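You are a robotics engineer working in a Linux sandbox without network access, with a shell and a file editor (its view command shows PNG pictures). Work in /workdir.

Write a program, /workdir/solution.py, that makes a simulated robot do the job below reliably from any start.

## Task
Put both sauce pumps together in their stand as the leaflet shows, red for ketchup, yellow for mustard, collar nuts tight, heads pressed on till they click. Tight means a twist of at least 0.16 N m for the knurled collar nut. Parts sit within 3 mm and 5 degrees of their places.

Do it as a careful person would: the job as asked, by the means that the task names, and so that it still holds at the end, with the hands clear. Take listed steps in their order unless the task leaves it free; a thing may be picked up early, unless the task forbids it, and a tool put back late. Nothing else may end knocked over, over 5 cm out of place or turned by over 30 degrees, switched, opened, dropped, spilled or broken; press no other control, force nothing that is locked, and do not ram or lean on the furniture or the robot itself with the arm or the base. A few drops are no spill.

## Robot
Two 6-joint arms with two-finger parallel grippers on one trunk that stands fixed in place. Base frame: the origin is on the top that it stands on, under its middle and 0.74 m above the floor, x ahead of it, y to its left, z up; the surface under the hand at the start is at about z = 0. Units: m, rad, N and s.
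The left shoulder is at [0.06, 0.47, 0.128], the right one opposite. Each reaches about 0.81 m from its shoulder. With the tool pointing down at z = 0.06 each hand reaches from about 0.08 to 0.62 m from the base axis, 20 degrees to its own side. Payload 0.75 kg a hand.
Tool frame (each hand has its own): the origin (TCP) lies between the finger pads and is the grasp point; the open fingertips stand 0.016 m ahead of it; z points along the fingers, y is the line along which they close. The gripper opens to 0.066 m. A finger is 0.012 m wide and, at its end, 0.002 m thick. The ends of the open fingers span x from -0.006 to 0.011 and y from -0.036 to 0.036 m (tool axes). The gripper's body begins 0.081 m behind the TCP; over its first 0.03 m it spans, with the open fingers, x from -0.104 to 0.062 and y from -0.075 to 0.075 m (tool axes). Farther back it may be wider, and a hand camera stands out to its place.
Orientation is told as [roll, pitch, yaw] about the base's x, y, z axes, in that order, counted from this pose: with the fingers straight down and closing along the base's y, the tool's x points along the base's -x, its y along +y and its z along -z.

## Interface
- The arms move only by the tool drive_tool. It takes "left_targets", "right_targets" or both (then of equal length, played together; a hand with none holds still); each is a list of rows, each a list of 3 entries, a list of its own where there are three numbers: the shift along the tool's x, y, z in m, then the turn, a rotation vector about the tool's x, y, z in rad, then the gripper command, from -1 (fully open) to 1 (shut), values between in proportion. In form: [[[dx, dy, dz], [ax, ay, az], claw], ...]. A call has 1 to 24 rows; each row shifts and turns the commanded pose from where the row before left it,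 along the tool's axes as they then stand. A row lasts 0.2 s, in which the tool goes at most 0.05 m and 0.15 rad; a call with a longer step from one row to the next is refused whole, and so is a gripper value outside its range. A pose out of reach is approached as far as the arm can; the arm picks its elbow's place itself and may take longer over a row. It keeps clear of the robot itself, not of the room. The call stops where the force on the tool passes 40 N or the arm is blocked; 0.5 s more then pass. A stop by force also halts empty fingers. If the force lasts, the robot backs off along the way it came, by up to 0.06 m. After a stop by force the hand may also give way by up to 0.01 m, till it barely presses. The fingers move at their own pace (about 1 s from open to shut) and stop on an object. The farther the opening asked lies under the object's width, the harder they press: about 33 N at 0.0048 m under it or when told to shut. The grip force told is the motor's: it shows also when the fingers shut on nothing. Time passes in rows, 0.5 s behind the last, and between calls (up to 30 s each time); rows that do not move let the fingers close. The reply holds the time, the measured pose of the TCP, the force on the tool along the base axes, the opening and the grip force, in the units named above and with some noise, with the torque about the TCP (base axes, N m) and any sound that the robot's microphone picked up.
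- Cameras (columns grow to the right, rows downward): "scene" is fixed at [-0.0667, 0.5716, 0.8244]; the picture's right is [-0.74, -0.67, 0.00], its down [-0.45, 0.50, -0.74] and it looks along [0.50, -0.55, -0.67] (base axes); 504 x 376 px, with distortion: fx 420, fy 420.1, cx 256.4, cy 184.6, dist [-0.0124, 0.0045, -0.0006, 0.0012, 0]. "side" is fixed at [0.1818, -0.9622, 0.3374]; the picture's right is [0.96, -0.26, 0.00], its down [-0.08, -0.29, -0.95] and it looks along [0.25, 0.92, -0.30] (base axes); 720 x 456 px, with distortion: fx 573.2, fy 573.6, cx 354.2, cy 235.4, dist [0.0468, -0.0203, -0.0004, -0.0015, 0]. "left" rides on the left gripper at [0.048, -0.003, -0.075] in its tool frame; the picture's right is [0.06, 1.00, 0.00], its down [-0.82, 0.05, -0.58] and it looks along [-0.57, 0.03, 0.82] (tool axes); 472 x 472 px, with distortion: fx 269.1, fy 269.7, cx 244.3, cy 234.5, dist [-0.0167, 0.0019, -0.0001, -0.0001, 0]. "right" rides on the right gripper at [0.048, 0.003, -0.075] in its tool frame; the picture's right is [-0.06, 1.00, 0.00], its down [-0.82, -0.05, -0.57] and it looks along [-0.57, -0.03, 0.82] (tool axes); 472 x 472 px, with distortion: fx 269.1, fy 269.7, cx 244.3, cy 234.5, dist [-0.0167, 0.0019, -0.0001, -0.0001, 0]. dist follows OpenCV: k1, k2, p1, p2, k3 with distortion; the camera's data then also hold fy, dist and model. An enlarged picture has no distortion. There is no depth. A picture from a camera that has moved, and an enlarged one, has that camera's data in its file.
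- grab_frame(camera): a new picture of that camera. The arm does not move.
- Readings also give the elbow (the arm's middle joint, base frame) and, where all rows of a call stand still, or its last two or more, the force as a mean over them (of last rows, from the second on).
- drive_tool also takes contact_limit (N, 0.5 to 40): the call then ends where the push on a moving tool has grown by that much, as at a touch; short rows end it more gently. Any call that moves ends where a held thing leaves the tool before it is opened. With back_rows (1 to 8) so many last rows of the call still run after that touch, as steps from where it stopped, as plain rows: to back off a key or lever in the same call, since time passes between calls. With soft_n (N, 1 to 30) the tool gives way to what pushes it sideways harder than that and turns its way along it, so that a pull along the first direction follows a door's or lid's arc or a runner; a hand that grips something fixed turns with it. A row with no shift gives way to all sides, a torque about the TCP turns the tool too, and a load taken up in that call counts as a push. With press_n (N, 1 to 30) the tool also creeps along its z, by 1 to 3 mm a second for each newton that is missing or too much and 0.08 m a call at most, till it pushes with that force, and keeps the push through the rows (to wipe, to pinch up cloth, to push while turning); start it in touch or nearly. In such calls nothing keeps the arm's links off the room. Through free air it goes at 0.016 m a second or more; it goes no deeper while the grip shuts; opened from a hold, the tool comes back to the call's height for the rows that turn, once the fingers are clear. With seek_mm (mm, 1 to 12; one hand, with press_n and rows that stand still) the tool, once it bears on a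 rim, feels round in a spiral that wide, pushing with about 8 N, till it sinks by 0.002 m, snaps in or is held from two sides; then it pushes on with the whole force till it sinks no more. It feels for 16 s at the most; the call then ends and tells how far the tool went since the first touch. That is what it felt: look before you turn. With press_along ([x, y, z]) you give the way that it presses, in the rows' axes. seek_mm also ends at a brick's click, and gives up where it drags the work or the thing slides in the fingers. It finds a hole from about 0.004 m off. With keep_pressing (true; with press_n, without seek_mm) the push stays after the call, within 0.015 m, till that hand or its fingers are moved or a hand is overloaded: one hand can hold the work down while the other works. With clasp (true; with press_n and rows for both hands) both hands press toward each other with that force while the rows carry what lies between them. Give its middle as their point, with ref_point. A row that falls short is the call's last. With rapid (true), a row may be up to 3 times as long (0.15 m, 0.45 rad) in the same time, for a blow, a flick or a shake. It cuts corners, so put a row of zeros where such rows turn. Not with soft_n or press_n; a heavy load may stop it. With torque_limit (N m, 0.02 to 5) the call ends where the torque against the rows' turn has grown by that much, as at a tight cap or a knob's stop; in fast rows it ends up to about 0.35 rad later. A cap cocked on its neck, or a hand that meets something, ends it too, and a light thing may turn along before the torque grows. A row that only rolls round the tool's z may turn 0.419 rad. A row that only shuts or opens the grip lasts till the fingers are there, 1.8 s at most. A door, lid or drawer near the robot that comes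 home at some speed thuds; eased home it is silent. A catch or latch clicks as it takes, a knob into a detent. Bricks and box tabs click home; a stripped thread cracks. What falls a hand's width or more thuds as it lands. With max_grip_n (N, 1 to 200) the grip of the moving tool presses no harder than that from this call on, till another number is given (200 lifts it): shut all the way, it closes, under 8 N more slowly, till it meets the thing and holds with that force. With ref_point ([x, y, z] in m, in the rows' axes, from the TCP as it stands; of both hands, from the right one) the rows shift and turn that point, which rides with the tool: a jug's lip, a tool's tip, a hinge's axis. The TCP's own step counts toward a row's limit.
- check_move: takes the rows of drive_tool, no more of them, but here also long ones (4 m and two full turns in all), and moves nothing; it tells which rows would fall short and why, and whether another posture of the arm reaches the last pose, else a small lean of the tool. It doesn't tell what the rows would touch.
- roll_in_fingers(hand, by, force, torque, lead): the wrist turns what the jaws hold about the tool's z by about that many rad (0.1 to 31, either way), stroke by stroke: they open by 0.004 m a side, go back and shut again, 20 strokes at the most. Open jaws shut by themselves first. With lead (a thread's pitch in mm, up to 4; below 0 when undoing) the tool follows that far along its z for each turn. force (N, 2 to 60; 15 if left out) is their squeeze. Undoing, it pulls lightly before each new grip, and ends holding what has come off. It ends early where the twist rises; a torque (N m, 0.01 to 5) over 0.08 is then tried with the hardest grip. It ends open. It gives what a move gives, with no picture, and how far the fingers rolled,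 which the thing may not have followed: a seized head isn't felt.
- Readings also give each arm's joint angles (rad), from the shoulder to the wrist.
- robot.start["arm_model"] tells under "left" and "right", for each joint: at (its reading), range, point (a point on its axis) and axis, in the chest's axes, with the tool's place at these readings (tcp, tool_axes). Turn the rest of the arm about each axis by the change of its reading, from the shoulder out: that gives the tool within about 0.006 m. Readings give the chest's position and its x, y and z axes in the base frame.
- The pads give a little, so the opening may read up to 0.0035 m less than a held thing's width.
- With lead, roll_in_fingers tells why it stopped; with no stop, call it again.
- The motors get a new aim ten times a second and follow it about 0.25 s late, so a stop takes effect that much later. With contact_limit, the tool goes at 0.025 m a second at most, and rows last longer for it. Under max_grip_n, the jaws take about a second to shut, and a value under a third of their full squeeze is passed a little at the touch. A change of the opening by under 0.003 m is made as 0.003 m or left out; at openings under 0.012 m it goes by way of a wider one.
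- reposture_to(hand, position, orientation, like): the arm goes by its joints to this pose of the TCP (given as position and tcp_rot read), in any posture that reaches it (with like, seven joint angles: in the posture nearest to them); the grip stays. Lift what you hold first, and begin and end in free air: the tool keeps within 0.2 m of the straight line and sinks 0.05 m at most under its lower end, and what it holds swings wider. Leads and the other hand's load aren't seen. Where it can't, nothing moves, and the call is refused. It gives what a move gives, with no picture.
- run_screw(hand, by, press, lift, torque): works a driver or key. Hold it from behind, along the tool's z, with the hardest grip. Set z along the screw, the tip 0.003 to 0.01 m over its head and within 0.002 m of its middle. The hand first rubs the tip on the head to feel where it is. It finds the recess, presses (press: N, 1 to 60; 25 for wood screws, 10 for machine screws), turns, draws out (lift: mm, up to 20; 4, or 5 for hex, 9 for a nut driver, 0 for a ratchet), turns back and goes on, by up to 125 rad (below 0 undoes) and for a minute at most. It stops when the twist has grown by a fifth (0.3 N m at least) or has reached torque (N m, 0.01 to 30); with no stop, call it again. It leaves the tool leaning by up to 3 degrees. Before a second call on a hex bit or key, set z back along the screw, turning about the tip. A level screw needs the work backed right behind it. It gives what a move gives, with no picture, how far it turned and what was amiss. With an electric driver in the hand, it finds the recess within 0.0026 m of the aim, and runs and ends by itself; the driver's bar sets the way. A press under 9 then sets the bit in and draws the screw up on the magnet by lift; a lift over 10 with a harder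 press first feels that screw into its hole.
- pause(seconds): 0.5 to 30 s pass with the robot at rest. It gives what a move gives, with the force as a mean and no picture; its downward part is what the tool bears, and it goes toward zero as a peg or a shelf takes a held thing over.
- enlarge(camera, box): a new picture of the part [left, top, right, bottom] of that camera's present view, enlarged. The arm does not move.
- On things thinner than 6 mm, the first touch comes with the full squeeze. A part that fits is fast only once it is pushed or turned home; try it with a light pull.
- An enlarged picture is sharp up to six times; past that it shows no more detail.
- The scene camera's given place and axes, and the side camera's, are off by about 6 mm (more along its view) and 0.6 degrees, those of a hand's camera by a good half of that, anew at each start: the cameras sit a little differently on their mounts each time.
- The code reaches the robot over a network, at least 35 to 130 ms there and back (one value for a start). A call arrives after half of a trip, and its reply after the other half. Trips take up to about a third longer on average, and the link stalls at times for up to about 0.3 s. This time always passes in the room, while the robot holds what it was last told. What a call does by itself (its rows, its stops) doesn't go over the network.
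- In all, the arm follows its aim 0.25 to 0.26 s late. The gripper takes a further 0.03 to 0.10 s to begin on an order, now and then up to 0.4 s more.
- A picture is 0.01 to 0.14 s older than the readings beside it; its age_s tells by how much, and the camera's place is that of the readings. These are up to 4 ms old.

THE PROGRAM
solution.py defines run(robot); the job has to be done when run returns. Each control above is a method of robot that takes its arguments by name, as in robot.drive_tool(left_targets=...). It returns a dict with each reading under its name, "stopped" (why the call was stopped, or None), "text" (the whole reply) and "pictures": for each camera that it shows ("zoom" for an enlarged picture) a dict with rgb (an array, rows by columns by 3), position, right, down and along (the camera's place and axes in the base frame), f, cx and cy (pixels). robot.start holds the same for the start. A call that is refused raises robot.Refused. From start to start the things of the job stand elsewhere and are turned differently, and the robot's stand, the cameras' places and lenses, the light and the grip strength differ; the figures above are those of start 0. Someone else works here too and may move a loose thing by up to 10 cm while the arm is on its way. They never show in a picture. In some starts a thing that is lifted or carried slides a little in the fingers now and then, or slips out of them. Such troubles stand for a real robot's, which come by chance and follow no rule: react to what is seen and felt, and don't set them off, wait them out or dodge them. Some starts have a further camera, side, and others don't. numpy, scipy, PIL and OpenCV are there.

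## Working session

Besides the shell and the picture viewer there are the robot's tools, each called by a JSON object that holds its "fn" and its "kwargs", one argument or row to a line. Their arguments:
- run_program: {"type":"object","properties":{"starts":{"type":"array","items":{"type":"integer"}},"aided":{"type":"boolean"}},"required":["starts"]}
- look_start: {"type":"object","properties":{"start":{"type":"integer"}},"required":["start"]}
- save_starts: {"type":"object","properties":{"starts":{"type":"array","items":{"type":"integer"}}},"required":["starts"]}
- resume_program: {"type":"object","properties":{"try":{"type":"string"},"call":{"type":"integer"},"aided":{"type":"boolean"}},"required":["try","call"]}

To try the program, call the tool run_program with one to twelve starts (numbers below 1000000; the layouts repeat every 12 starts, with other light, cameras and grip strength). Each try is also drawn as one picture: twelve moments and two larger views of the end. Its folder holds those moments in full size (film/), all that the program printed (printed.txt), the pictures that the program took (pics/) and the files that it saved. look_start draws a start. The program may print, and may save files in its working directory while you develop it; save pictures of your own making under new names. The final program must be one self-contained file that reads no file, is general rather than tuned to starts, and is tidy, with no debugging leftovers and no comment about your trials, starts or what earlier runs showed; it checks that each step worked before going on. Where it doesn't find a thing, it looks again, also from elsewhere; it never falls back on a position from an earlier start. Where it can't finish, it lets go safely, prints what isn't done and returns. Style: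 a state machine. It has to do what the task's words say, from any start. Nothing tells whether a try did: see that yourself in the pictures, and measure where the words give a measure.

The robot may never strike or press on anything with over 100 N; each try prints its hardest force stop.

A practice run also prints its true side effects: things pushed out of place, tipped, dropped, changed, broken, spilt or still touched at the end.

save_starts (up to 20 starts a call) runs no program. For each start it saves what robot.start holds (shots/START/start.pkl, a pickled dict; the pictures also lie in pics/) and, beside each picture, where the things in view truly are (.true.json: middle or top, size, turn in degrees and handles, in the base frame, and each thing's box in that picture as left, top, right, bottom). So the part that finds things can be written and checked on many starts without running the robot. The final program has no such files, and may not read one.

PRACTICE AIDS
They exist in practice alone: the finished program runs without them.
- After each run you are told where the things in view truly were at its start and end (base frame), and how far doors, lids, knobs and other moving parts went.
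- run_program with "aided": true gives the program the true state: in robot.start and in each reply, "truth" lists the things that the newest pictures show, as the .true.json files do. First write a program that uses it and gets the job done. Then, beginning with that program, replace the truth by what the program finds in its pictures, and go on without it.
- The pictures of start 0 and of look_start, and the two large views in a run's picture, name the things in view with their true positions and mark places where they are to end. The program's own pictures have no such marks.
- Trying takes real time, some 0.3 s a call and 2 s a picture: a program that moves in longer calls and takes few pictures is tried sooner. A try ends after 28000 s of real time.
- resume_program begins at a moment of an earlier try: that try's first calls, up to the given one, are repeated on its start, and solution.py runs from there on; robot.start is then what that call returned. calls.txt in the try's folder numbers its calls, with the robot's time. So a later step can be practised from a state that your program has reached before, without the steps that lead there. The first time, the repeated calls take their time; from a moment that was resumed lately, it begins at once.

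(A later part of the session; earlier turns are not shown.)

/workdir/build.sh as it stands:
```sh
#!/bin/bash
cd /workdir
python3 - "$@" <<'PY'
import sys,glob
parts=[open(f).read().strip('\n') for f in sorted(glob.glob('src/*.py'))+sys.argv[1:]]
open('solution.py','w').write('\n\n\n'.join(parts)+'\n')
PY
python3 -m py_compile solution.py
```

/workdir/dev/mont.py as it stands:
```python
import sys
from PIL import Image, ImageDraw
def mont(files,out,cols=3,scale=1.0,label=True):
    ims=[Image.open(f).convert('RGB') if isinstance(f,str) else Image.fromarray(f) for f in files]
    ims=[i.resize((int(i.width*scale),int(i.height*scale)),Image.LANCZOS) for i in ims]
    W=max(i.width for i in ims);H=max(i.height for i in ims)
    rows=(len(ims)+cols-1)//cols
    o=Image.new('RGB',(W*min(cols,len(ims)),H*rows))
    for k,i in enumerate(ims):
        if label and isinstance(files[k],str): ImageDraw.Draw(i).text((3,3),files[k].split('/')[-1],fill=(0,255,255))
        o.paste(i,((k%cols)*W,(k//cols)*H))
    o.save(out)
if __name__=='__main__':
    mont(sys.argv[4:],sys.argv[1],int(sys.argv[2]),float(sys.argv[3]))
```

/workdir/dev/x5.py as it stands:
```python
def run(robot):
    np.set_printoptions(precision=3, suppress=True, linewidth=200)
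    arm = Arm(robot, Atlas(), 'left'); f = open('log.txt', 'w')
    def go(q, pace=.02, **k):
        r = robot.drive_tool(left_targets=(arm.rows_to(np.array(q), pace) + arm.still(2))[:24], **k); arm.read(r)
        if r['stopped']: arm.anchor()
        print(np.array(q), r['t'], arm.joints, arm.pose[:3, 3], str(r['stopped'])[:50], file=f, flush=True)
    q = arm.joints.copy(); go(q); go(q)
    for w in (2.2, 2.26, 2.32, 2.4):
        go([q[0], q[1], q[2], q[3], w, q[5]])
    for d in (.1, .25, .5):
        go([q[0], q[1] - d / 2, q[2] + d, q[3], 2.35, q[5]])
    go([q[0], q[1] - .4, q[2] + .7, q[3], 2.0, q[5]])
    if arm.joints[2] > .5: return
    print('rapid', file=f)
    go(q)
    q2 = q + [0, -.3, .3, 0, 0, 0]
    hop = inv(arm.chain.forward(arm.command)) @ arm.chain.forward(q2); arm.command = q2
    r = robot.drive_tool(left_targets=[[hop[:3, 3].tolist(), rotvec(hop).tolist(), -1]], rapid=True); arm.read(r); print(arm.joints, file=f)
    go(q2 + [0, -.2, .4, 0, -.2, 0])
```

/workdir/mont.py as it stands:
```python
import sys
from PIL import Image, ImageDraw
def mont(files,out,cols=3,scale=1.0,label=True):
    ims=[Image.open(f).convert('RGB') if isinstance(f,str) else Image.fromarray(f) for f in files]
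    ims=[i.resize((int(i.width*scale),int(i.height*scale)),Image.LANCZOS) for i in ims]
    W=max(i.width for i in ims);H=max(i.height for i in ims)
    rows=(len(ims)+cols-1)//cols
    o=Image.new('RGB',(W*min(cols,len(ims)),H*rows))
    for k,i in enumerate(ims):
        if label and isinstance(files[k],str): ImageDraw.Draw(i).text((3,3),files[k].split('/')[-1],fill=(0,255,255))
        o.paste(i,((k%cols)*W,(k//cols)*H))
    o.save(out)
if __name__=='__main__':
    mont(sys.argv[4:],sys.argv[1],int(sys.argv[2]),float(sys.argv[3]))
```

```bash
cd /workdir && grep -v "   fit " runs/033_start26/log.txt | head -120 | cut -c1-200
```

```text
cwd /workdir/runs/033_start26 26
STATE search c84 t172 real116 cpu1 the red pump's jar 
    c85 r drive1 [ 10.6 -14.1  41. ] miss [-1.8  1.7 -0.7] F [1.2 0.2 1. ] w 65.5
    c87 r drive1 [  8.8 -16.3   0.6] miss [0.2 0.6 0.4] F [6.8 7.4 3. ] w 65.5
   recheck the red pump's jar 2 False [333.7 -97.1   0. ] yaw -105 lean 0 cpu 0.2
   find the red pump's jar 2 False [333.7 -97.1   0. ] yaw -105 lean 0 cpu 0.4
    c89 r drive1 [66.3 -0.8  8.9] miss [-0.2 -1.3  0.6] F [-5.4 -5.3 -2.9] w 65.5
    c91 r drive1 [ 28.1 -39.3  -0.6] miss [-0.4  0.4  0.1] F [3.3 4.  0.5] w 65.5
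    c93 r drive1 [-219.2   50.4   -9.4] miss [-0.6 -1.1 -3.6] F [2.7 7.9 3.3] w 65.5
    c95 r drive1 [ 10.9 -11.1   3.8] miss [ 0.1  0.  -0.4] F [1.9 6.6 1.5] w 65.5
    c97 r drive1 [108.7 -97.5   0.3] miss [-1.2  1.7  1.8] F [5.6 4.9 3.5] w 65.5
    c99 r drive1 [  5.4 -17.1  -1.6] miss [ 0.7 -0.4 -0.1] F [5.4 5.7 4.4] w 65.5
    c101 r drive1 [ -13.6 -304.2   65.7] miss [ 1.1  0.5 -0.8] F [ 4.5 -1.7  1.7] w 65.5
    c103 l drive1 [  24.9 -440.7  -55.3] miss [-0.8 -0.7 -0.5] F [-4.5  7.2 -4. ] w 65.9
    c105 l drive1 [-44.4 -20.8   0.8] miss [-1.  -0.2 -2.8] F [ 0.2 -1.4 -1.6] w 65.9
   recheck the red pump's jar 10 False [333.7 -97.1   0. ] yaw -105 lean 0 cpu 0.8
   find the red pump's jar 10 False [333.7 -97.1   0. ] yaw -105 lean 0 cpu 1.8
   find_fallen the red pump's jar 10 True [210.2  28.1  38.8] yaw 71 lean 90 cpu 13.0
STATE choose c106 t214 real171 cpu22  
STATE reach c106 t214 real173 cpu23 the red pump's jar right tilt 30 az -19 -> the stand
    c109 l drive1 [ 20.9 460.8  58.7] miss [ 1.5 -0.5  2.4] F [5.5 2.1 2.8] w 65.9
    c111 r drive2 [  23.4  561.8 -270.9] miss [2.2 0.1 5.5] F [ -8.2 -11.1   0.7] w 23.8
   LOOK c112 ri stand:- lid:- head:- nut:0.73 jar:0.79
   LOOK c113 ri jar:0.76
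    c114 r drive2 [ -0.9  -0.9 -30.5] miss [0.5 0.4 1.5] F [-7.6 -9.   0.7] w 23.8
   LOOK c115 ri jar:0.64
    c116 r drive1 [-10.3   3.2  -1.7] miss [-0.3 -0.6 -2. ] F [10.8 14.7 -1.4] w 23.8
   LOOK c117 ri jar:0.66
    c118 r drive2 [-19.9   7.6   1.1] miss [ 1.8 -0.9 -0.4] F [10.4 14.8 -1.3] w 23.8
    c119 r drive1 [-1.9  0.9  0.5] miss [ 1.9 -1.  -0.7] F [ 9.1 12.4 -2. ] w 23.8
    c120 r drive1 [-1.9  1.   0.7] miss [ 0.6  0.  -0.1] F [11.1 12.9 -2.2] w 23.8
   LOOK c121 ri jar:0.00
   LOOK c124 ri+si+le jar:0.82
    c125 r drive2 [-21.7  10.3  -0.7] miss [0.2 0.8 1.5] F [ -8.2 -13.1   1.1] w 23.8
   LOOK c126 ri jar:0.00
   LOOK c129 ri+si+le jar:0.79
PRINT trouble: the right arm can't reach there
STATE recover c129 t262 real218 cpu28 the red pump's jar 
    c132 r drive2 [-0.  -0.1 20. ] miss [-0.9  0.5  0.7] F [ 1.   0.2 -3.3] w 23.8
STATE choose c132 t267 real223 cpu28  
STATE reach c132 t267 real224 cpu30 the red pump's jar right tilt 50 az 176 -> the stand
    c135 r drive2 [  6.7 -69.9 100.4] miss [-1.4  2.8  1.9] F [-2.9 -2.8  0.1] w 23.8
   LOOK c136 ri lid:0.91 head:- jar:0.58
   LOOK c137 ri jar:0.62
    c138 r drive2 [  -1.    -2.7 -114.2] miss [-0.5 -2.3  0.3] F [-8.1 -8.9  1.1] w 23.8
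   LOOK c139 ri jar:0.71
    c140 r drive1 [-9.5  2.4  0.4] miss [-1.   0.5 -0.8] F [10.4 13.  -2.9] w 23.8
   LOOK c141 ri jar:0.59
    c142 r drive2 [-20.8   0.8   1. ] miss [ 1.6 -1.4 -1.1] F [ 9.  11.1 -3.8] w 23.8
    c143 r drive1 [-1.4  1.4  1. ] miss [ 0.9 -1.  -0.4] F [ 0.7  1.  -4.4] w 23.8
    c144 r drive1 [-0.9  1.   0.4] miss [ 0.5 -0.9 -0.4] F [ 3.8  2.8 -3.3] w 23.8
   LOOK c145 ri jar:0.00
   LOOK c148 ri+si+le jar:0.78
    c149 r drive2 [-22.5  -1.4   1.2] miss [-0.9 -1.4 -0.4] F [ 7.4  8.9 -2.3] w 23.8
    c150 r drive1 [1.  1.3 0.2] miss [-1.3 -1.   0. ] F [-4.6 -5.2  1.4] w 23.8
    c151 r drive1 [ 1.3  1.  -0. ] miss [-0.2  0.2 -0.1] F [-5.5 -7.   0.8] w 23.8
   LOOK c152 ri jar:0.00
   LOOK c155 ri+si+le jar:0.63
    c156 r drive2 [-22.4   1.7   0.4] miss [ 0.6  0.1 -0. ] F [ 6.9  7.6 -2.3] w 23.8
   LOOK c157 ri jar:0.00
   LOOK c160 ri+si+le jar:0.81
PRINT trouble: the fingers don't get round the red pump's jar
STATE recover c160 t311 real287 cpu48 the red pump's jar 
    c163 r drive4 [ 0.2  0.2 60.1] miss [-1.4  0.7 -2.2] F [-0.6  0.6 -3.7] w 23.8
STATE choose c163 t317 real293 cpu49  
STATE reach c163 t317 real293 cpu49 the red pump's jar right tilt 50 az 153 -> the stand
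    c165 r drive1 [41.2 52.7 55.4] miss [-1.3  0.5  2.6] F [-7.6 -9.8 -2.2] w 23.8
   LOOK c166 ri lid:0.87 head:- jar:0.67
   LOOK c167 ri jar:0.62
    c168 r drive2 [   1.6    0.4 -116.1] miss [-0.4 -1.1 -1.3] F [-3.5 -4.4  1.4] w 23.8
   LOOK c169 ri jar:0.59
    c170 r drive1 [-9.6  5.8  1.2] miss [1.4 0.3 0.1] F [ 6.4  9.3 -3.7] w 23.8
    c171 r drive1 [-1.4 -0.3 -0. ] miss [ 1.2  0.1 -0.3] F [ 6.9 10.3 -3.6] w 23.8
   LOOK c172 ri jar:0.57
    c173 r drive2 [-19.9   9.9   0.6] miss [ 0.3 -1.6  0.4] F [ 6.7  9.5 -2.3] w 23.8
    c174 r drive1 [-0.4  1.6 -0.4] miss [1.  0.2 0.2] F [-3.9 -7.2  0.6] w 23.8
    c175 r drive1 [-1.  -0.2 -0.2] miss [-0.1 -0.4  1.2] F [-5.6 -8.4  1.3] w 23.8
   LOOK c176 ri jar:0.00
   LOOK c179 ri+si+le jar:0.68
    c180 r drive2 [-17.8  15.5  -0.5] miss [ 0.  -0.6 -0.4] F [ -6.5 -10.3   1.6] w 23.8
   LOOK c181 ri jar:0.00
   LOOK c184 ri+si+le jar:0.78
    c185 r drive2 [-19.1   9.4  -0.3] miss [ 0.9  0.9 -0.4] F [ -6.8 -12.    0.1] w 23.8
    c186 r drive1 [-0.8 -1.1  0.5] miss [-0.7 -0.9 -1.3] F [ 6.  10.7 -3.1] w 23.8
   LOOK c187 ri jar:0.00
   LOOK c190 ri+si+sc jar:0.77
PRINT trouble: the fingers don't get round the red pump's jar
STATE recover c190 t339 real328 cpu55 the red pump's jar 
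    c193 r drive3 [-0.1  0.  34.8] miss [-0.8  0.   0.3] F [ 0.  -0.1 -2.7] w 23.8
STATE choose c193 t344 real334 cpu55  
STATE reach c193 t344 real336 cpu57 the red pump's jar left tilt 40 az -6 -> the stand
    c196 r drive2 [ 121.8 -607.5  252.2] miss [ 2.3  3.  -2.5] F [ 4.8 -3.1  5.1] w 23.8
    c198 l drive2 [-114.  -523.5 -292.2] miss [3.4 0.4 0.8] F [-2.3  3.6  1.6] w 23.4
   LOOK c199 le lid:0.77 head:- jar:0.59
   LOOK c200 le jar:0.61
    c201 l drive1 [-11.4  -0.3  -3.8] miss [ 0.2  1.6 -3.4] F [ 0.5 -1.2 -1.3] w 23.4
    c202 l drive1 [-0.3 -1.6  3.4] miss [ 1.6 -0.2  1.2] F [-1.6  2.8 -1.5] w 23.4
   LOOK c203 le jar:0.00
   LOOK c206 le+si+sc jar:0.69
    c207 l drive2 [-21.9   2.9  -0.4] miss [ 0.2  1.5 -1.5] F [  5.1 -10.5  -3.1] w 23.4
    c208 l drive1 [-0.5 -1.6  1.5] miss [ 0.6 -0.5  0.7] F [-1.4  3.9 -1.8] w 23.4
   LOOK c209 le jar:0.00
   LOOK c212 le+si+sc jar:0.55
    c213 l drive2 [-24.2  -2.7  -1.1] miss [-0.1 -0.3 -0.6] F [-2.2  8.   0.4] w 23.4
   LOOK c214 le jar:0.00
   LOOK c217 le+si+sc jar:0.76
    c218 l drive2 [-21.    3.2   1.3] miss [-0.5  0.6  0. ] F [-3.5  9.2  1.8] w 23.4
   LOOK c219 le jar:0.00
   LOOK c222 le+si+sc jar:0.58
PRINT trouble: the fingers don't get round the red pump's jar
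STATE recover c222 t383 real386 cpu67 the red pump's jar 
    c225 l drive4 [ 0.3  0.2 59.9] miss [-2.   0.6 -1.8] F [ 1.1 -1.8 -3.9] w 23.4
STATE choose c225 t390 real391 cpu67  
STATE reach c225 t390 real394 cpu70 the red pump's jar left tilt 40 az -33 -> the stand
    c227 l drive1 [  7.6 -12.6  28. ] miss [-0.9 -0.3  1.6] F [-3.2 12.1 -1.2] w 23.4
   LOOK c228 le lid:0.96 head:- jar:0.77
   LOOK c229 le jar:0.68
    c230 l drive2 [ -0.5  -0.5 -86.7] miss [ 1.2 -0.3  0.2] F [ 0.3 -2.2  1.6] w 23.4
   LOOK c231 le jar:0.58
    c232 l drive1 [-10.4   6.5  -0.6] miss [-0.1 -0.  -2.2] F [  3.9 -14.5  -1.9] w 23.4
```

```bash
cd /workdir && ls runs/033_start26/ov | head -30 | tr '\n' ' '; python3 mont.py /tmp/m.png 3 0.6 runs/033_start26/ov/0113.jpg runs/033_start26/ov/0115.jpg runs/033_start26/ov/0117.jpg runs/033_start26/ov/0121.jpg runs/033_start26/ov/0123.jpg runs/033_start26/ov/0124.jpg; cat src/75_finder.py
```

```text
0112.jpg 0113.jpg 0115.jpg 0117.jpg 0121.jpg 0122.jpg 0123.jpg 0124.jpg 0126.jpg 0127.jpg 0128.jpg 0129.jpg 0136.jpg 0137.jpg 0139.jpg 0141.jpg 0145.jpg 0146.jpg 0147.jpg 0148.jpg 0152.jpg 0153.jpg 0154.jpg 0155.jpg 0157.jpg 0158.jpg 0159.jpg 0160.jpg 0166.jpg 0167.jpg # ---------------------------------------------------------------- finding things on the table

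class Shot(NamedTuple):
    """A whole picture, and the joint readings that it was taken at."""
    arm: Arm
    joints: np.ndarray
    view: View


class Template:
    """The edges and the coloured spots that a thing and its load show from above, when it leans by tilt and lies so high."""

    ABOVE = np.array([0.001, 0, 3])

    def __init__(self, root, tilt=0 * Z, height=0.0):
        axes, cloud = rot(tilt), root.shape.cloud
        self.stance = pose((*(-axes[:2, 2] * cloud[:, 2].max() / 2), height - (cloud @ axes[2]).min()), axes)
        family = [(thing, self.stance @ inv(root.pose) @ thing.pose) for thing in root.family()]

        def open_above(points):
            return ~np.any([thing.shape.hides(apply(inv(at), points), apply(inv(at), self.ABOVE)) for thing, at in family], 0)

        edges = [(at, *thing.shape.edges(apply(inv(at), self.ABOVE))) for thing, at in family]
        points = np.concatenate([apply(at, points) for at, points, _ in edges])
        tangents = np.concatenate([tangents @ at[:3, :3].T for at, _, tangents in edges])
        kept = np.flatnonzero(open_above(points) & (abs(tangents[:, 2]) < 0.8) & (points[:, 2] > height + 2 * MM))
        kept = kept[::1 + len(kept) // 70]
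        self.points, self.tangents = points[kept], tangents[kept]
        along = abs(self.tangents[:, 0]) > abs(self.tangents[:, 1])
        self.groups = [group for group in (along, ~along) if group.any()]
        spots = [(apply(at, point), colour or thing.colour) for thing, at in family for point, colour in thing.shape.spots]
        self.spots = [(point, colour) for point, colour in spots if open_above(point[None])[0]]
        self.radius = max(norm(point[:2]) for point in [*self.points, *(point for point, _ in self.spots)])
        self.cell = max(3 * MM, self.radius / 25)
        period = 2 * math.pi / (1 if norm(tilt) else root.shape.turns)
        self.yaws = steps(0, period, 1.5 * self.cell / self.radius)[:-1]

    def match(self, view, camera, free, centre, reach):
        """The best few scores and poses within reach of centre; only free pixels count."""
        rim, half = math.ceil(self.radius / self.cell) + 1, math.ceil(reach / self.cell)
        line = np.arange(-half - rim, half + rim + 1) * self.cell
        cells = np.stack(np.meshgrid(line + centre[0], line + centre[1], [0.0], indexing="ij"), -1)[:, :, 0]
        planes, layers = {}, {}

        def plane(height):
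            if height not in planes:
                points = apply(inv(camera), cells + Z * height).astype(np.float32)
                spots = view.project(points)
                planes[height] = points, spots, view.shows(points) & free[view.pixels(spots)]
            return planes[height]

        def layer(height, channel):
            points, spots, usable = plane(height)
            if isinstance(channel, str):
                painted = view.colours[channel][view.pixels(spots)] & usable
                return np.minimum(2 * cv2.blur(painted.astype(np.float32), (3, 3)), 1)
            along = (rot(Z * channel * math.pi / BINS) @ X) @ camera[:3, :3]
            across = (along[:2] * points[..., 2:] - points[..., :2] * along[2])[..., ::-1] * (-1, 1)
            near = view.nearness(spots, direction_bin(across), 0.8 * self.cell * view.focal / abs(points[..., 2]))
            near = (near * usable).astype(np.float32)
            return near - cv2.blur(near, (9, 9))

        def mean(marks):
            total = np.zeros((2 * half + 1, 2 * half + 1), np.float32)
            for point, channel in marks:
                key = round(point[2] / self.cell) * self.cell, channel
                if key not in layers:
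                    layers[key] = layer(*key)
                i, j = rim + np.rint(point[:2] / self.cell).astype(int)
                total += layers[key][i:i + len(total), j:j + len(total)]
            return total / max(len(marks), 1)

        scores = []
        for turn in (rot(Z * yaw) for yaw in self.yaws):
            sides = [mean(list(zip(self.points[group] @ turn.T, direction_bin(self.tangents[group] @ turn.T))))
                     for group in self.groups]
            edges = 0.75 * np.min(sides, 0) + 0.25 * np.max(sides, 0)
            scores.append(edges + 0.5 * mean([(turn @ point, colour) for point, colour in self.spots]))
        best, turns, found = np.max(scores, 0), np.argmax(scores, 0), []
        for _ in range(3):
            i, j = np.unravel_index(best.argmax(), best.shape)
            found.append((float(best[i, j]), flat(*cells[i + rim, j + rim], self.yaws[turns[i, j]]) @ self.stance))
            best[max(i - 6, 0):i + 7, max(j - 6, 0):j + 7] = -1
        return found


class Finder:
    """Finds a thing in some shots; it counts as found only where two of them agree on it."""

    def __init__(self, eyes):
        self.eyes, self.atlas = eyes, eyes.atlas

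    @staticmethod
    def free_pixels(shot, others):
        """The pixels that neither these things nor a finger cover."""
        arm, free = shot.arm, np.ones(shot.view.size[::-1], np.uint8)
        fingers = hand_boxes(arm.opening)[:2 * len(FINGER_SLABS)]
        clouds = [apply(thing.pose, thing.shape.cloud) for thing in others]
        for cloud in clouds + [apply(arm.pose, grid(*box.T)) for box in fingers]:
            spots = shot.view.project(apply(inv(arm.camera.pose), cloud)).clip(-5000, 5000)
            cv2.fillConvexPoly(free, cv2.convexHull(spots.astype(np.int32)), 0)
        return cv2.erode(free, np.ones((5, 5))) > 0

    def guesses(self, templates, shots, near, others):
        """Scores, templates, shots and poses of the matches beside the other things, the best first."""
        found, saved = [], self.atlas.save()
        for shot in shots:
            shot.arm.stand_at(shot.joints)
            camera, free = shot.arm.camera.pose, self.free_pixels(shot, others)
            for template in templates:
                centre, reach = near or (camera[:3, 3] + 0.3 * camera[:3, 2], 0.33 + template.radius)
                matches = template.match(shot.view, camera, free, centre, reach)
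                found += [(score, template, shot, frame) for score, frame in matches if score > 0.15]
        self.atlas.restore(saved)
        return sorted(found, key=first, reverse=True)

    @staticmethod
    def painted(template, thing, shot):
        """Whether each of the thing's colours shows at about half of its spots or more."""
        frame, view, shown = inv(shot.arm.camera.pose) @ thing.pose, shot.view, {}
        for point, colour in template.spots:
            around = view.project(apply(frame, point)) + grid((-1.5, 0, 1.5), (-1.5, 0, 1.5))
            shown.setdefault(colour, []).append(view.colours[colour][view.pixels(around)].any())
        return all(np.mean(spots) > 0.39 for spots in shown.values())

    def confirm(self, template, thing, lead, shots):
        """Fits the thing where the template matched in the lead shot, then checks it in the others."""
        lead.arm.stand_at(lead.joints)
        frame, slope = thing.seen_from(lead.arm.camera)
        sight, up = unit(frame[:3, 3]), lead.arm.camera.pose[2, :3]
        matched = np.zeros((6, 6))
        matched[:3, :3] = (np.eye(3) - np.outer(sight, sight)) / (1.2 * template.cell) ** 2
        matched[3:, 3:] = np.outer(up, up) / (4 * DEG) ** 2
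        self.atlas.correct(slope, matched, np.zeros(6))
        quality = self.eyes.check(lead.view, thing)
        if not quality or not self.painted(template, thing, lead):
            return False

        agreed = self.votes(thing, [shot for shot in shots if shot is not lead])
        return bool(agreed) and quality + max(agreed) > (1.15 if template.spots else 1.35)

    def votes(self, thing, shots, shifty=False):
        """The qualities of the thing's good fits to these shots, unless most that should show it don't."""
        def shown(shot):
            shot.arm.stand_at(shot.joints)
            return len(self.eyes.visible(shot.arm.camera, thing, shot.view)[0])

        votes = [self.eyes.locate([shot.view], thing) if shifty else self.eyes.check(shot.view, thing)
                 for shot in sorted(shots, key=shown, reverse=True) if shown(shot)]
        agreed = [vote for vote in votes if vote]
        return agreed if len(agreed) > votes.count(0) / 2 else []

    def attempt(self, thing, shots, test):
        """Puts the thing on the map; that, and what test does to the atlas, is kept only if test comes out true."""
        known, saved, now = list(self.eyes.things), self.atlas.save(), {shot.arm: shot.arm.joints for shot in shots}
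        self.eyes.things[:] = self.others(thing) + thing.family()
        if not test() or self.overlaps(thing):
            self.eyes.things[:] = known
            self.atlas.restore(saved)
            return False
        for arm, joints in now.items():
            arm.stand_at(joints)
        return True

    def overlaps(self, thing):
        """Whether a loose thing would lie inside a large one, whose edges it must then have matched."""
        large = [other for other in self.others(thing) if other.kind in ("stand", "jar", thing.kind)]
        return thing.parent is None and any(gap(apply(inv(a.pose) @ b.pose, b.shape.cloud), a.shape.bounds()) < -5 * MM
                                            for other in large for a, b in ((thing, other), (other, thing)))

    def others(self, thing):
        return [other for other in self.eyes.things if thing not in other.lineage()]

    def forget(self, thing):
        self.eyes.things[:] = self.others(thing)

    def recheck(self, thing, shots):
        """Whether the thing is where the atlas has it, or nearly."""
        return self.attempt(thing, shots, lambda: sum(sorted(self.votes(thing, shots, True))[-2:]) > 1.3)

    def find(self, thing, shots, near=None):
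        """Looks for a thing that stands on the table, anywhere or within near = (centre, reach)."""
        def stands(template, shot, frame):
            thing.settle(None, frame, on_table(0.1, 30 * DEG))
            return self.confirm(template, thing, shot, shots)

        guesses = self.guesses([Template(thing)], shots, near, self.others(thing))
        return any(self.attempt(thing, shots, lambda: stands(*guess[1:])) for guess in guesses[:10])

    def find_fallen(self, thing, shots, near):
        """Looks for a part that may also lean, lie on its side or lie on other things; the first two shots lead."""
        def lies(template, shot, frame):
            thing.settle(None, frame, spread(0.1, 0.1, 0.025, 10 * DEG, 10 * DEG, 30 * DEG))
            return self.confirm(template, thing, shot, shots)

        sides = circle(8)[:max(8 // thing.shape.turns, 1)]
        tilts = [0 * Z] + [side * angle * DEG for side in sides for angle in (20, 40, 65, 90) if thing.kind != "ball"]
        twins = [other for other in self.others(thing) if other.kind in (thing.kind, "leaflet")]
        guesses = self.guesses([Template(thing, tilt, height) for tilt in tilts for height in (0, 0.04, 0.085)], shots[:2], near, twins)
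        return any(self.attempt(thing, shots, lambda: lies(*guess[1:])) for guess in guesses[:30])
```

View /tmp/m.png

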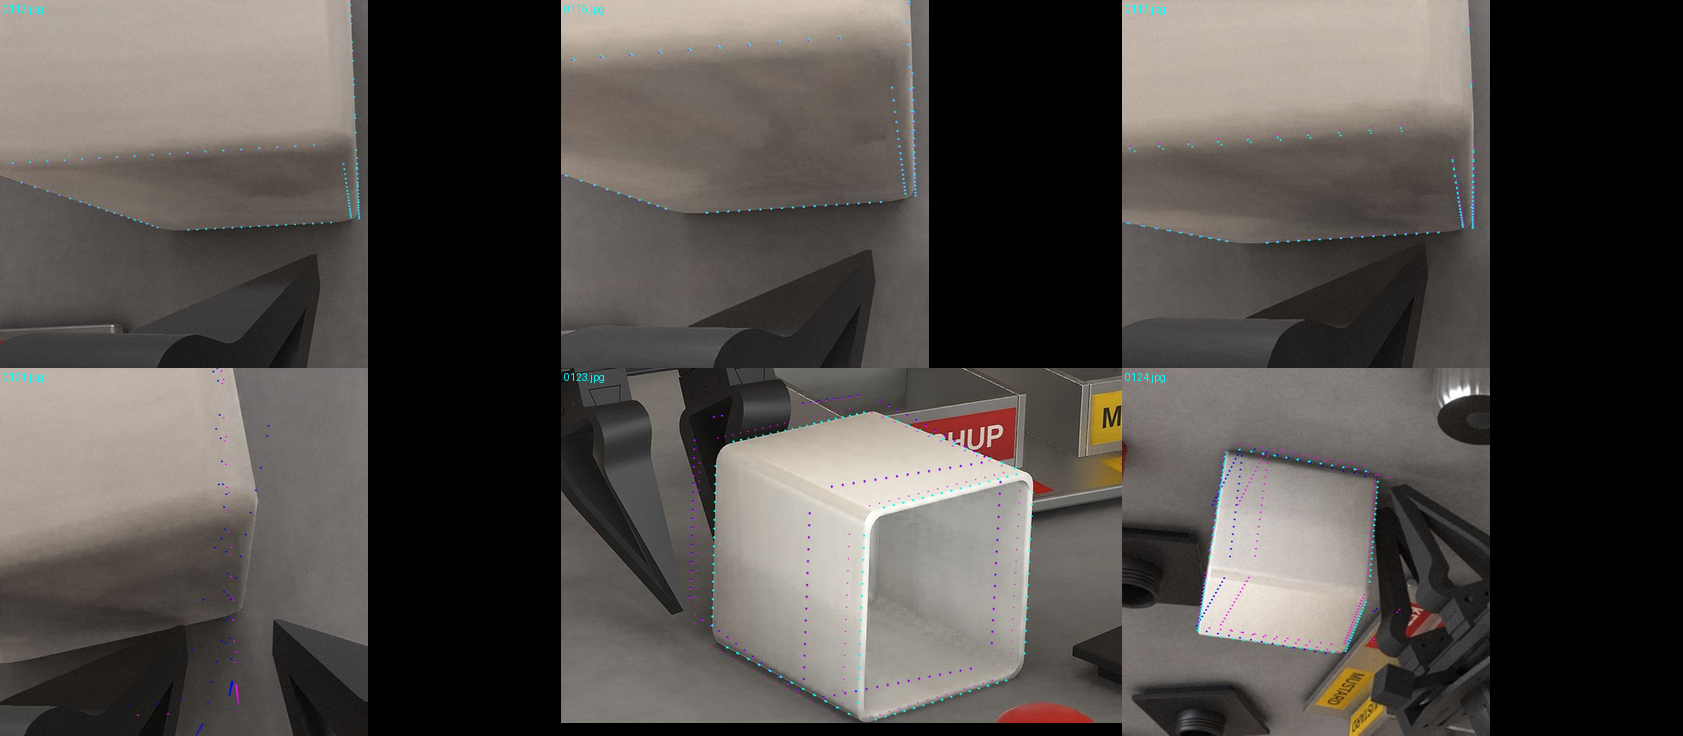

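```bash
cd /workdir && echo 'D.blind = START in (30, 32)' > dev/x5.py && ./build.sh dev/dbg.py dev/x5.py && mkdir -p bak/src_034 && cp src/*.py bak/src_034/ && cp solution.py bak/sol_034.py && tail -3 solution.py; nproc; free -g
```

```text
D.blind = START in (30, 32)
2
               total        used        free      shared  buff/cache   available
Mem:               3           0           3           0           0           3
Swap:              0           0           0
```

{"fn": "run_program", "kwargs": {
  "starts": [21,29,30,31,32,34],
  "aided": true
}}

```text
start 21: the program ran to its end; ended at 1508 s after 1193 calls; force stops 0; side effects: none; picture: runs/034_start21/film.png
truly, at the start (base frame, m): pump stand middle [0.357, -0.211, 0.021], turned -112.0 degrees; sauce jar middle [0.364, 0.002, 0.04], turned -91.0 degrees; jar lid middle [0.16, -0.117, 0.014], turned -98.0 degrees; pump barrel middle [0.468, 0.158, 0.057], turned -95.0 degrees; valve ball middle [0.457, 0.019, 0.022], turned -95.0 degrees; pump spring middle [0.464, 0.109, 0.033], turned -95.0 degrees; red piston middle [0.461, 0.063, 0.049], turned -95.0 degrees; sauce jar middle [0.373, -0.407, 0.04], turned -94.0 degrees; jar lid middle [0.149, -0.267, 0.014], turned -120.0 degrees; pump barrel middle [0.465, -0.52, 0.057], turned -86.0 degrees; valve ball middle [0.456, -0.38, 0.022], turned -86.0 degrees; pump spring middle [0.462, -0.47, 0.033], turned -86.0 degrees; yellow piston middle [0.459, -0.424, 0.049], turned -86.0 degrees; knurled collar nut middle [0.37, 0.142, 0.013], turned -53.0 degrees; red pump head middle [0.224, 0.065, 0.012], turned -80.0 degrees; knurled collar nut middle [0.34, -0.493, 0.013], turned -76.0 degrees
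truly, at the end (base frame, m): pump stand middle [0.357, -0.211, 0.021], turned -112.0 degrees; sauce jar middle [0.388, -0.163, 0.049], turned -22.0 degrees; jar lid middle [0.389, -0.162, 0.096], turned -112.0 degrees; pump barrel middle [0.389, -0.162, 0.071], turned -176.0 degrees; valve ball middle [0.389, -0.162, 0.029], turned -89.0 degrees; pump spring middle [0.39, -0.162, 0.051], turned -102.0 degrees; red piston middle [0.388, -0.162, 0.123], turned -115.0 degrees; sauce jar middle [0.345, -0.267, 0.049], turned -23.0 degrees; jar lid middle [0.345, -0.267, 0.096], turned -111.0 degrees; pump barrel middle [0.346, -0.267, 0.071], turned -21.0 degrees; valve ball middle [0.346, -0.267, 0.029], turned -103.0 degrees; yellow piston middle [0.346, -0.267, 0.123], turned -27.0 degrees; knurled collar nut middle [0.389, -0.162, 0.114], turned -111.0 degrees; red pump head middle [0.368, -0.154, 0.167], turned -112.0 degrees; knurled collar nut middle [0.345, -0.267, 0.114], turned -69.0 degrees; yellow pump head middle [0.326, -0.259, 0.166], turned -112.0 degrees
both pumps are put together

start 29: the program ran to its end; ended at 1659 s after 1331 calls; force stops 0; side effects: none; picture: runs/034_start29/film.png
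truly, at the start (base frame, m): pump stand middle [0.326, -0.21, 0.021], turned -72.0 degrees; sauce jar middle [0.339, 0.01, 0.04], turned -92.0 degrees; jar lid middle [0.132, -0.052, 0.014], turned -86.0 degrees; pump barrel middle [0.427, 0.148, 0.057], turned -66.0 degrees; valve ball middle [0.482, 0.02, 0.022], turned -66.0 degrees; pump spring middle [0.447, 0.102, 0.033], turned -66.0 degrees; red piston middle [0.465, 0.06, 0.049], turned -66.0 degrees; sauce jar middle [0.366, -0.405, 0.04], turned -86.0 degrees; jar lid middle [0.164, -0.309, 0.014], turned -90.0 degrees; pump barrel middle [0.459, -0.517, 0.057], turned -95.0 degrees; valve ball middle [0.471, -0.378, 0.022], turned -95.0 degrees; pump spring middle [0.463, -0.468, 0.033], turned -95.0 degrees; yellow piston middle [0.467, -0.422, 0.049], turned -95.0 degrees; knurled collar nut middle [0.339, 0.104, 0.013], turned -96.0 degrees; red pump head middle [0.194, 0.046, 0.012], turned -113.0 degrees; knurled collar nut middle [0.365, -0.525, 0.013], turned -126.0 degrees
truly, at the end (base frame, m): pump stand middle [0.326, -0.21, 0.021], turned -72.0 degrees; sauce jar middle [0.318, -0.153, 0.049], turned -72.0 degrees; jar lid middle [0.318, -0.152, 0.096], turned -72.0 degrees; pump barrel middle [0.318, -0.152, 0.071], turned -130.0 degrees; valve ball middle [0.318, -0.152, 0.029], turned -55.0 degrees; pump spring middle [0.318, -0.152, 0.051], turned -113.0 degrees; red piston middle [0.318, -0.152, 0.123], turned -70.0 degrees; sauce jar middle [0.353, -0.261, 0.049], turned -72.0 degrees; jar lid middle [0.354, -0.26, 0.096], turned -72.0 degrees; pump barrel middle [0.354, -0.259, 0.071], turned -72.0 degrees; valve ball middle [0.354, -0.259, 0.029], turned -147.0 degrees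; pump spring middle [0.354, -0.258, 0.051], turned -17.0 degrees; yellow piston middle [0.354, -0.26, 0.123], turned -73.0 degrees; knurled collar nut middle [0.318, -0.152, 0.114], turned -110.0 degrees; red pump head middle [0.297, -0.159, 0.167], turned -72.0 degrees; knurled collar nut middle [0.354, -0.26, 0.114], turned -115.0 degrees
trouble: the yellow pump's jar doesn't show in the fingers
trouble: the left arm can't reach there
both pumps are put together

start 30: the program ran to its end; ended at 1376 s after 1141 calls; force stops 0; side effects: none; picture: runs/034_start30/film.png
truly, at the start (base frame, m): pump stand middle [0.271, -0.207, 0.021], turned -93.0 degrees; sauce jar middle [0.332, 0.027, 0.04], turned -85.0 degrees; jar lid middle [0.129, -0.099, 0.014], turned -99.0 degrees; pump barrel middle [0.456, 0.084, 0.057], turned -101.0 degrees; valve ball middle [0.43, -0.053, 0.022], turned -101.0 degrees; pump spring middle [0.447, 0.035, 0.033], turned -101.0 degrees; red piston middle [0.438, -0.01, 0.049], turned -101.0 degrees; sauce jar middle [0.334, -0.407, 0.04], turned -93.0 degrees; jar lid middle [0.225, -0.39, 0.014], turned -101.0 degrees; pump barrel middle [0.427, -0.4, 0.057], turned -87.0 degrees; valve ball middle [0.419, -0.26, 0.022], turned -87.0 degrees; pump spring middle [0.424, -0.35, 0.033], turned -87.0 degrees; yellow piston middle [0.421, -0.304, 0.049], turned -87.0 degrees; knurled collar nut middle [0.338, 0.131, 0.013], turned -79.0 degrees; red pump head middle [0.219, 0.095, 0.012], turned -93.0 degrees; knurled collar nut middle [0.433, -0.508, 0.013], turned -92.0 degrees
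truly, at the end (base frame, m): pump stand middle [0.271, -0.207, 0.021], turned -93.0 degrees; sauce jar middle [0.283, -0.151, 0.049], turned -3.0 degrees; jar lid middle [0.283, -0.152, 0.096], turned -92.0 degrees; pump barrel middle [0.284, -0.151, 0.071], turned -92.0 degrees; valve ball middle [0.284, -0.151, 0.029], turned -29.0 degrees; pump spring middle [0.285, -0.151, 0.051], turned -115.0 degrees; red piston middle [0.284, -0.151, 0.123], turned -91.0 degrees; sauce jar middle [0.278, -0.264, 0.049], turned -93.0 degrees; jar lid middle [0.278, -0.264, 0.096], turned -93.0 degrees; pump barrel middle [0.279, -0.264, 0.071], turned -62.0 degrees; pump spring middle [0.278, -0.264, 0.051], turned -145.0 degrees; yellow piston middle [0.279, -0.264, 0.123], turned -64.0 degrees; knurled collar nut middle [0.283, -0.152, 0.114], turned -115.0 degrees; red pump head middle [0.262, -0.151, 0.167], turned -92.0 degrees; knurled collar nut middle [0.278, -0.264, 0.114], turned -66.0 degrees; yellow pump head middle [0.257, -0.263, 0.166], turned -92.0 degrees
trouble: the yellow pump's lid is not where it was
trouble: the yellow pump's lid catches on its way in
both pumps are put together

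start 31: the program ran to its end; ended at 1336 s after 1165 calls; force stops 0; side effects: none; picture: runs/034_start31/film.png
truly, at the start (base frame, m): pump stand middle [0.279, -0.183, 0.021], turned -85.0 degrees; sauce jar middle [0.35, -0.005, 0.04], turned -93.0 degrees; jar lid middle [0.133, -0.029, 0.014], turned -105.0 degrees; pump barrel middle [0.449, 0.073, 0.057], turned -97.0 degrees; valve ball middle [0.431, -0.065, 0.022], turned -97.0 degrees; pump spring middle [0.443, 0.024, 0.033], turned -97.0 degrees; red piston middle [0.437, -0.022, 0.049], turned -97.0 degrees; sauce jar middle [0.337, -0.391, 0.04], turned -56.0 degrees; jar lid middle [0.205, -0.387, 0.014], turned -54.0 degrees; pump barrel middle [0.458, -0.417, 0.057], turned -91.0 degrees; valve ball middle [0.461, -0.277, 0.022], turned -91.0 degrees; pump spring middle [0.459, -0.367, 0.033], turned -91.0 degrees; yellow piston middle [0.46, -0.321, 0.049], turned -91.0 degrees; knurled collar nut middle [0.326, 0.123, 0.013], turned -109.0 degrees; red pump head middle [0.11, 0.065, 0.012], turned -86.0 degrees; knurled collar nut middle [0.459, -0.518, 0.013], turned -74.0 degrees
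truly, at the end (base frame, m): pump stand middle [0.279, -0.183, 0.021], turned -85.0 degrees; sauce jar middle [0.284, -0.126, 0.049], turned -86.0 degrees; jar lid middle [0.284, -0.126, 0.096], turned -84.0 degrees; pump barrel middle [0.284, -0.126, 0.071], turned -84.0 degrees; valve ball middle [0.284, -0.126, 0.029], turned -89.0 degrees; pump spring middle [0.284, -0.125, 0.051], turned -130.0 degrees; red piston middle [0.284, -0.126, 0.123], turned -85.0 degrees; sauce jar middle [0.293, -0.238, 0.049], turned -86.0 degrees; jar lid middle [0.293, -0.238, 0.096], turned 3.0 degrees; pump barrel middle [0.293, -0.238, 0.071], turned -28.0 degrees; valve ball middle [0.293, -0.238, 0.029], turned -43.0 degrees; pump spring middle [0.293, -0.238, 0.051], turned -166.0 degrees; yellow piston middle [0.292, -0.238, 0.123], turned -85.0 degrees; knurled collar nut middle [0.284, -0.126, 0.114], turned -129.0 degrees; red pump head middle [0.262, -0.128, 0.166], turned -85.0 degrees; knurled collar nut middle [0.293, -0.238, 0.114], turned -44.0 degrees
trouble: the yellow pump's jar is not where it was
both pumps are put together

start 32: the program ran to its end; ended at 957 s after 705 calls; force stops 0; side effects: none; picture: runs/034_start32/film.png
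truly, at the start (base frame, m): pump stand middle [0.399, -0.15, 0.021], turned -87.0 degrees; sauce jar middle [0.378, 0.024, 0.04], turned -86.0 degrees; jar lid middle [0.259, 0.036, 0.014], turned -100.0 degrees; pump barrel middle [0.464, 0.16, 0.057], turned -84.0 degrees; valve ball middle [0.478, 0.02, 0.022], turned -84.0 degrees; pump spring middle [0.469, 0.11, 0.033], turned -84.0 degrees; red piston middle [0.473, 0.064, 0.049], turned -84.0 degrees; sauce jar middle [0.365, -0.372, 0.04], turned -88.0 degrees; jar lid middle [0.241, -0.252, 0.014], turned -56.0 degrees; pump barrel middle [0.499, -0.443, 0.057], turned -81.0 degrees; valve ball middle [0.476, -0.305, 0.022], turned -81.0 degrees; pump spring middle [0.49, -0.394, 0.033], turned -81.0 degrees; yellow piston middle [0.483, -0.348, 0.049], turned -81.0 degrees; knurled collar nut middle [0.362, 0.143, 0.013], turned -91.0 degrees; red pump head middle [0.228, 0.179, 0.012], turned -115.0 degrees; knurled collar nut middle [0.378, -0.509, 0.013], turned -98.0 degrees
truly, at the end (base frame, m): pump stand middle [0.399, -0.15, 0.021], turned -87.0 degrees; sauce jar middle [0.405, -0.094, 0.049], turned -87.0 degrees; jar lid middle [0.406, -0.094, 0.096], turned -88.0 degrees; pump barrel middle [0.406, -0.094, 0.071], turned -108.0 degrees; valve ball middle [0.406, -0.094, 0.029], turned -62.0 degrees; pump spring middle [0.452, 0.058, 0.067], turned -80.0 degrees; red piston middle [0.456, 0.029, 0.103], turned -68.0 degrees; sauce jar middle [0.412, -0.205, 0.049], turned -87.0 degrees; jar lid middle [0.412, -0.206, 0.096], turned -87.0 degrees; pump barrel middle [0.413, -0.206, 0.071], turned -57.0 degrees; valve ball middle [0.413, -0.206, 0.029], turned 126.0 degrees; pump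 spring middle [0.49, -0.394, 0.033], turned -81.0 degrees; yellow piston middle [0.482, -0.348, 0.049], turned -81.0 degrees; knurled collar nut middle [0.362, 0.143, 0.013], turned -91.0 degrees; red pump head middle [0.228, 0.179, 0.012], turned -115.0 degrees; knurled collar nut middle [0.378, -0.509, 0.013], turned -98.0 degrees
trouble: the yellow pump's jar is not where it was
trouble: the red pump's rack is not where it was
trouble: no room to take the red pump's spring this way
trouble: the red pump's spring is not where it was
trouble: the red pump's spring is not where it was
not done: set in red spring, set in yellow spring, set in red piston, set in yellow piston, set in red nut, ti

start 34: the program ran to its end; ended at 1472 s after 1200 calls; force stops 0; side effects: none; picture: runs/034_start34/film.png
truly, at the start (base frame, m): pump stand middle [0.279, -0.186, 0.021], turned -76.0 degrees; sauce jar middle [0.37, 0.027, 0.04], turned -95.0 degrees; jar lid middle [0.153, 0.017, 0.014], turned -94.0 degrees; pump barrel middle [0.479, 0.054, 0.057], turned -94.0 degrees; valve ball middle [0.469, -0.086, 0.022], turned -94.0 degrees; pump spring middle [0.475, 0.004, 0.033], turned -94.0 degrees; red piston middle [0.472, -0.042, 0.049], turned -94.0 degrees; sauce jar middle [0.316, -0.377, 0.04], turned -82.0 degrees; jar lid middle [0.206, -0.411, 0.014], turned -75.0 degrees; pump barrel middle [0.511, -0.477, 0.057], turned -71.0 degrees; valve ball middle [0.464, -0.345, 0.022], turned -71.0 degrees; pump spring middle [0.494, -0.43, 0.033], turned -71.0 degrees; yellow piston middle [0.479, -0.386, 0.049], turned -71.0 degrees; knurled collar nut middle [0.336, 0.116, 0.013], turned -68.0 degrees; red pump head middle [0.247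, 0.107, 0.012], turned -83.0 degrees; knurled collar nut middle [0.371, -0.488, 0.013], turned -108.0 degrees
truly, at the end (base frame, m): pump stand middle [0.279, -0.186, 0.021], turned -76.0 degrees; sauce jar middle [0.275, -0.129, 0.049], turned -76.0 degrees; jar lid middle [0.275, -0.128, 0.096], turned -75.0 degrees; pump barrel middle [0.276, -0.128, 0.071], turned -75.0 degrees; valve ball middle [0.276, -0.128, 0.029], turned 9.0 degrees; pump spring middle [0.276, -0.128, 0.051], turned -99.0 degrees; red piston middle [0.275, -0.128, 0.123], turned -73.0 degrees; sauce jar middle [0.302, -0.238, 0.049], turned -77.0 degrees; jar lid middle [0.302, -0.238, 0.096], turned -77.0 degrees; pump barrel middle [0.302, -0.238, 0.071], turned -18.0 degrees; valve ball middle [0.302, -0.238, 0.029], turned 145.0 degrees; pump spring middle [0.302, -0.238, 0.051], turned 42.0 degrees; yellow piston middle [0.302, -0.238, 0.123], turned -53.0 degrees; knurled collar nut middle [0.275, -0.128, 0.114], turned -83.0 degrees; red pump head middle [0.254, -0.133, 0.167], turned -76.0 degrees; knurled collar nut middle [0.302, -0.238, 0.114], turned -63.0 degrees
trouble: the yellow pump's jar is not where it was
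trouble: the red pump's lid catches on its way in
both pumps are put together
```

```bash
cd /workdir && grep -E "STATE (choose|recover|search|give_up|finish)|PRINT|END" runs/034_start32/log.txt | tail -40 | cut -c1-160; tail -n1 runs/034_start*/log.txt
```

```text
STATE choose c60 t141 real259 cpu64  
STATE choose c114 t194 real336 cpu73  
PRINT trouble: the yellow pump's jar is not where it was
STATE recover c123 t204 real350 cpu76 the yellow pump's jar 
STATE search c127 t213 real356 cpu77 the yellow pump's jar 
STATE choose c131 t218 real362 cpu78  
STATE choose c185 t266 real431 cpu86  
STATE choose c295 t356 real572 cpu98  
STATE choose c337 t395 real631 cpu104  
STATE choose c417 t476 real747 cpu114  
STATE choose c471 t540 real835 cpu122  
STATE choose c528 t633 real986 cpu151  
STATE choose c570 t669 real1036 cpu159  
PRINT trouble: the red pump's rack is not where it was
STATE recover c577 t683 real1048 cpu161 the red pump's spring 
STATE search c581 t691 real1052 cpu161 the red pump's spring 
STATE choose c628 t785 real1147 cpu186  
PRINT trouble: no room to take the red pump's spring this way
STATE recover c635 t805 real1164 cpu188 the red pump's spring 
STATE choose c638 t812 real1168 cpu188  
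PRINT trouble: the red pump's spring is not where it was
STATE recover c651 t830 real1192 cpu196 the red pump's spring 
STATE search c655 t838 real1197 cpu196 the red pump's spring 
PRINT trouble: the red pump's spring is not where it was
STATE give_up c702 t935 real1299 cpu221 the red pump's spring 
STATE finish c704 t951 real1308 cpu221 the red pump's spring 
PRINT not done: set in red spring, set in yellow spring, set in red piston, set in yellow piston, set in red nut, tighten red nut, set in yellow nut, tighten ye
END c705 t957 real1312
==> runs/034_start21/log.txt <==
END c1193 t1508 real2631

==> runs/034_start29/log.txt <==
END c1331 t1659 real2728

==> runs/034_start30/log.txt <==
END c1141 t1376 real2489

==> runs/034_start31/log.txt <==
END c1165 t1336 real2377

==> runs/034_start32/log.txt <==
END c705 t957 real1312

==> runs/034_start34/log.txt <==
END c1200 t1472 real2585
```

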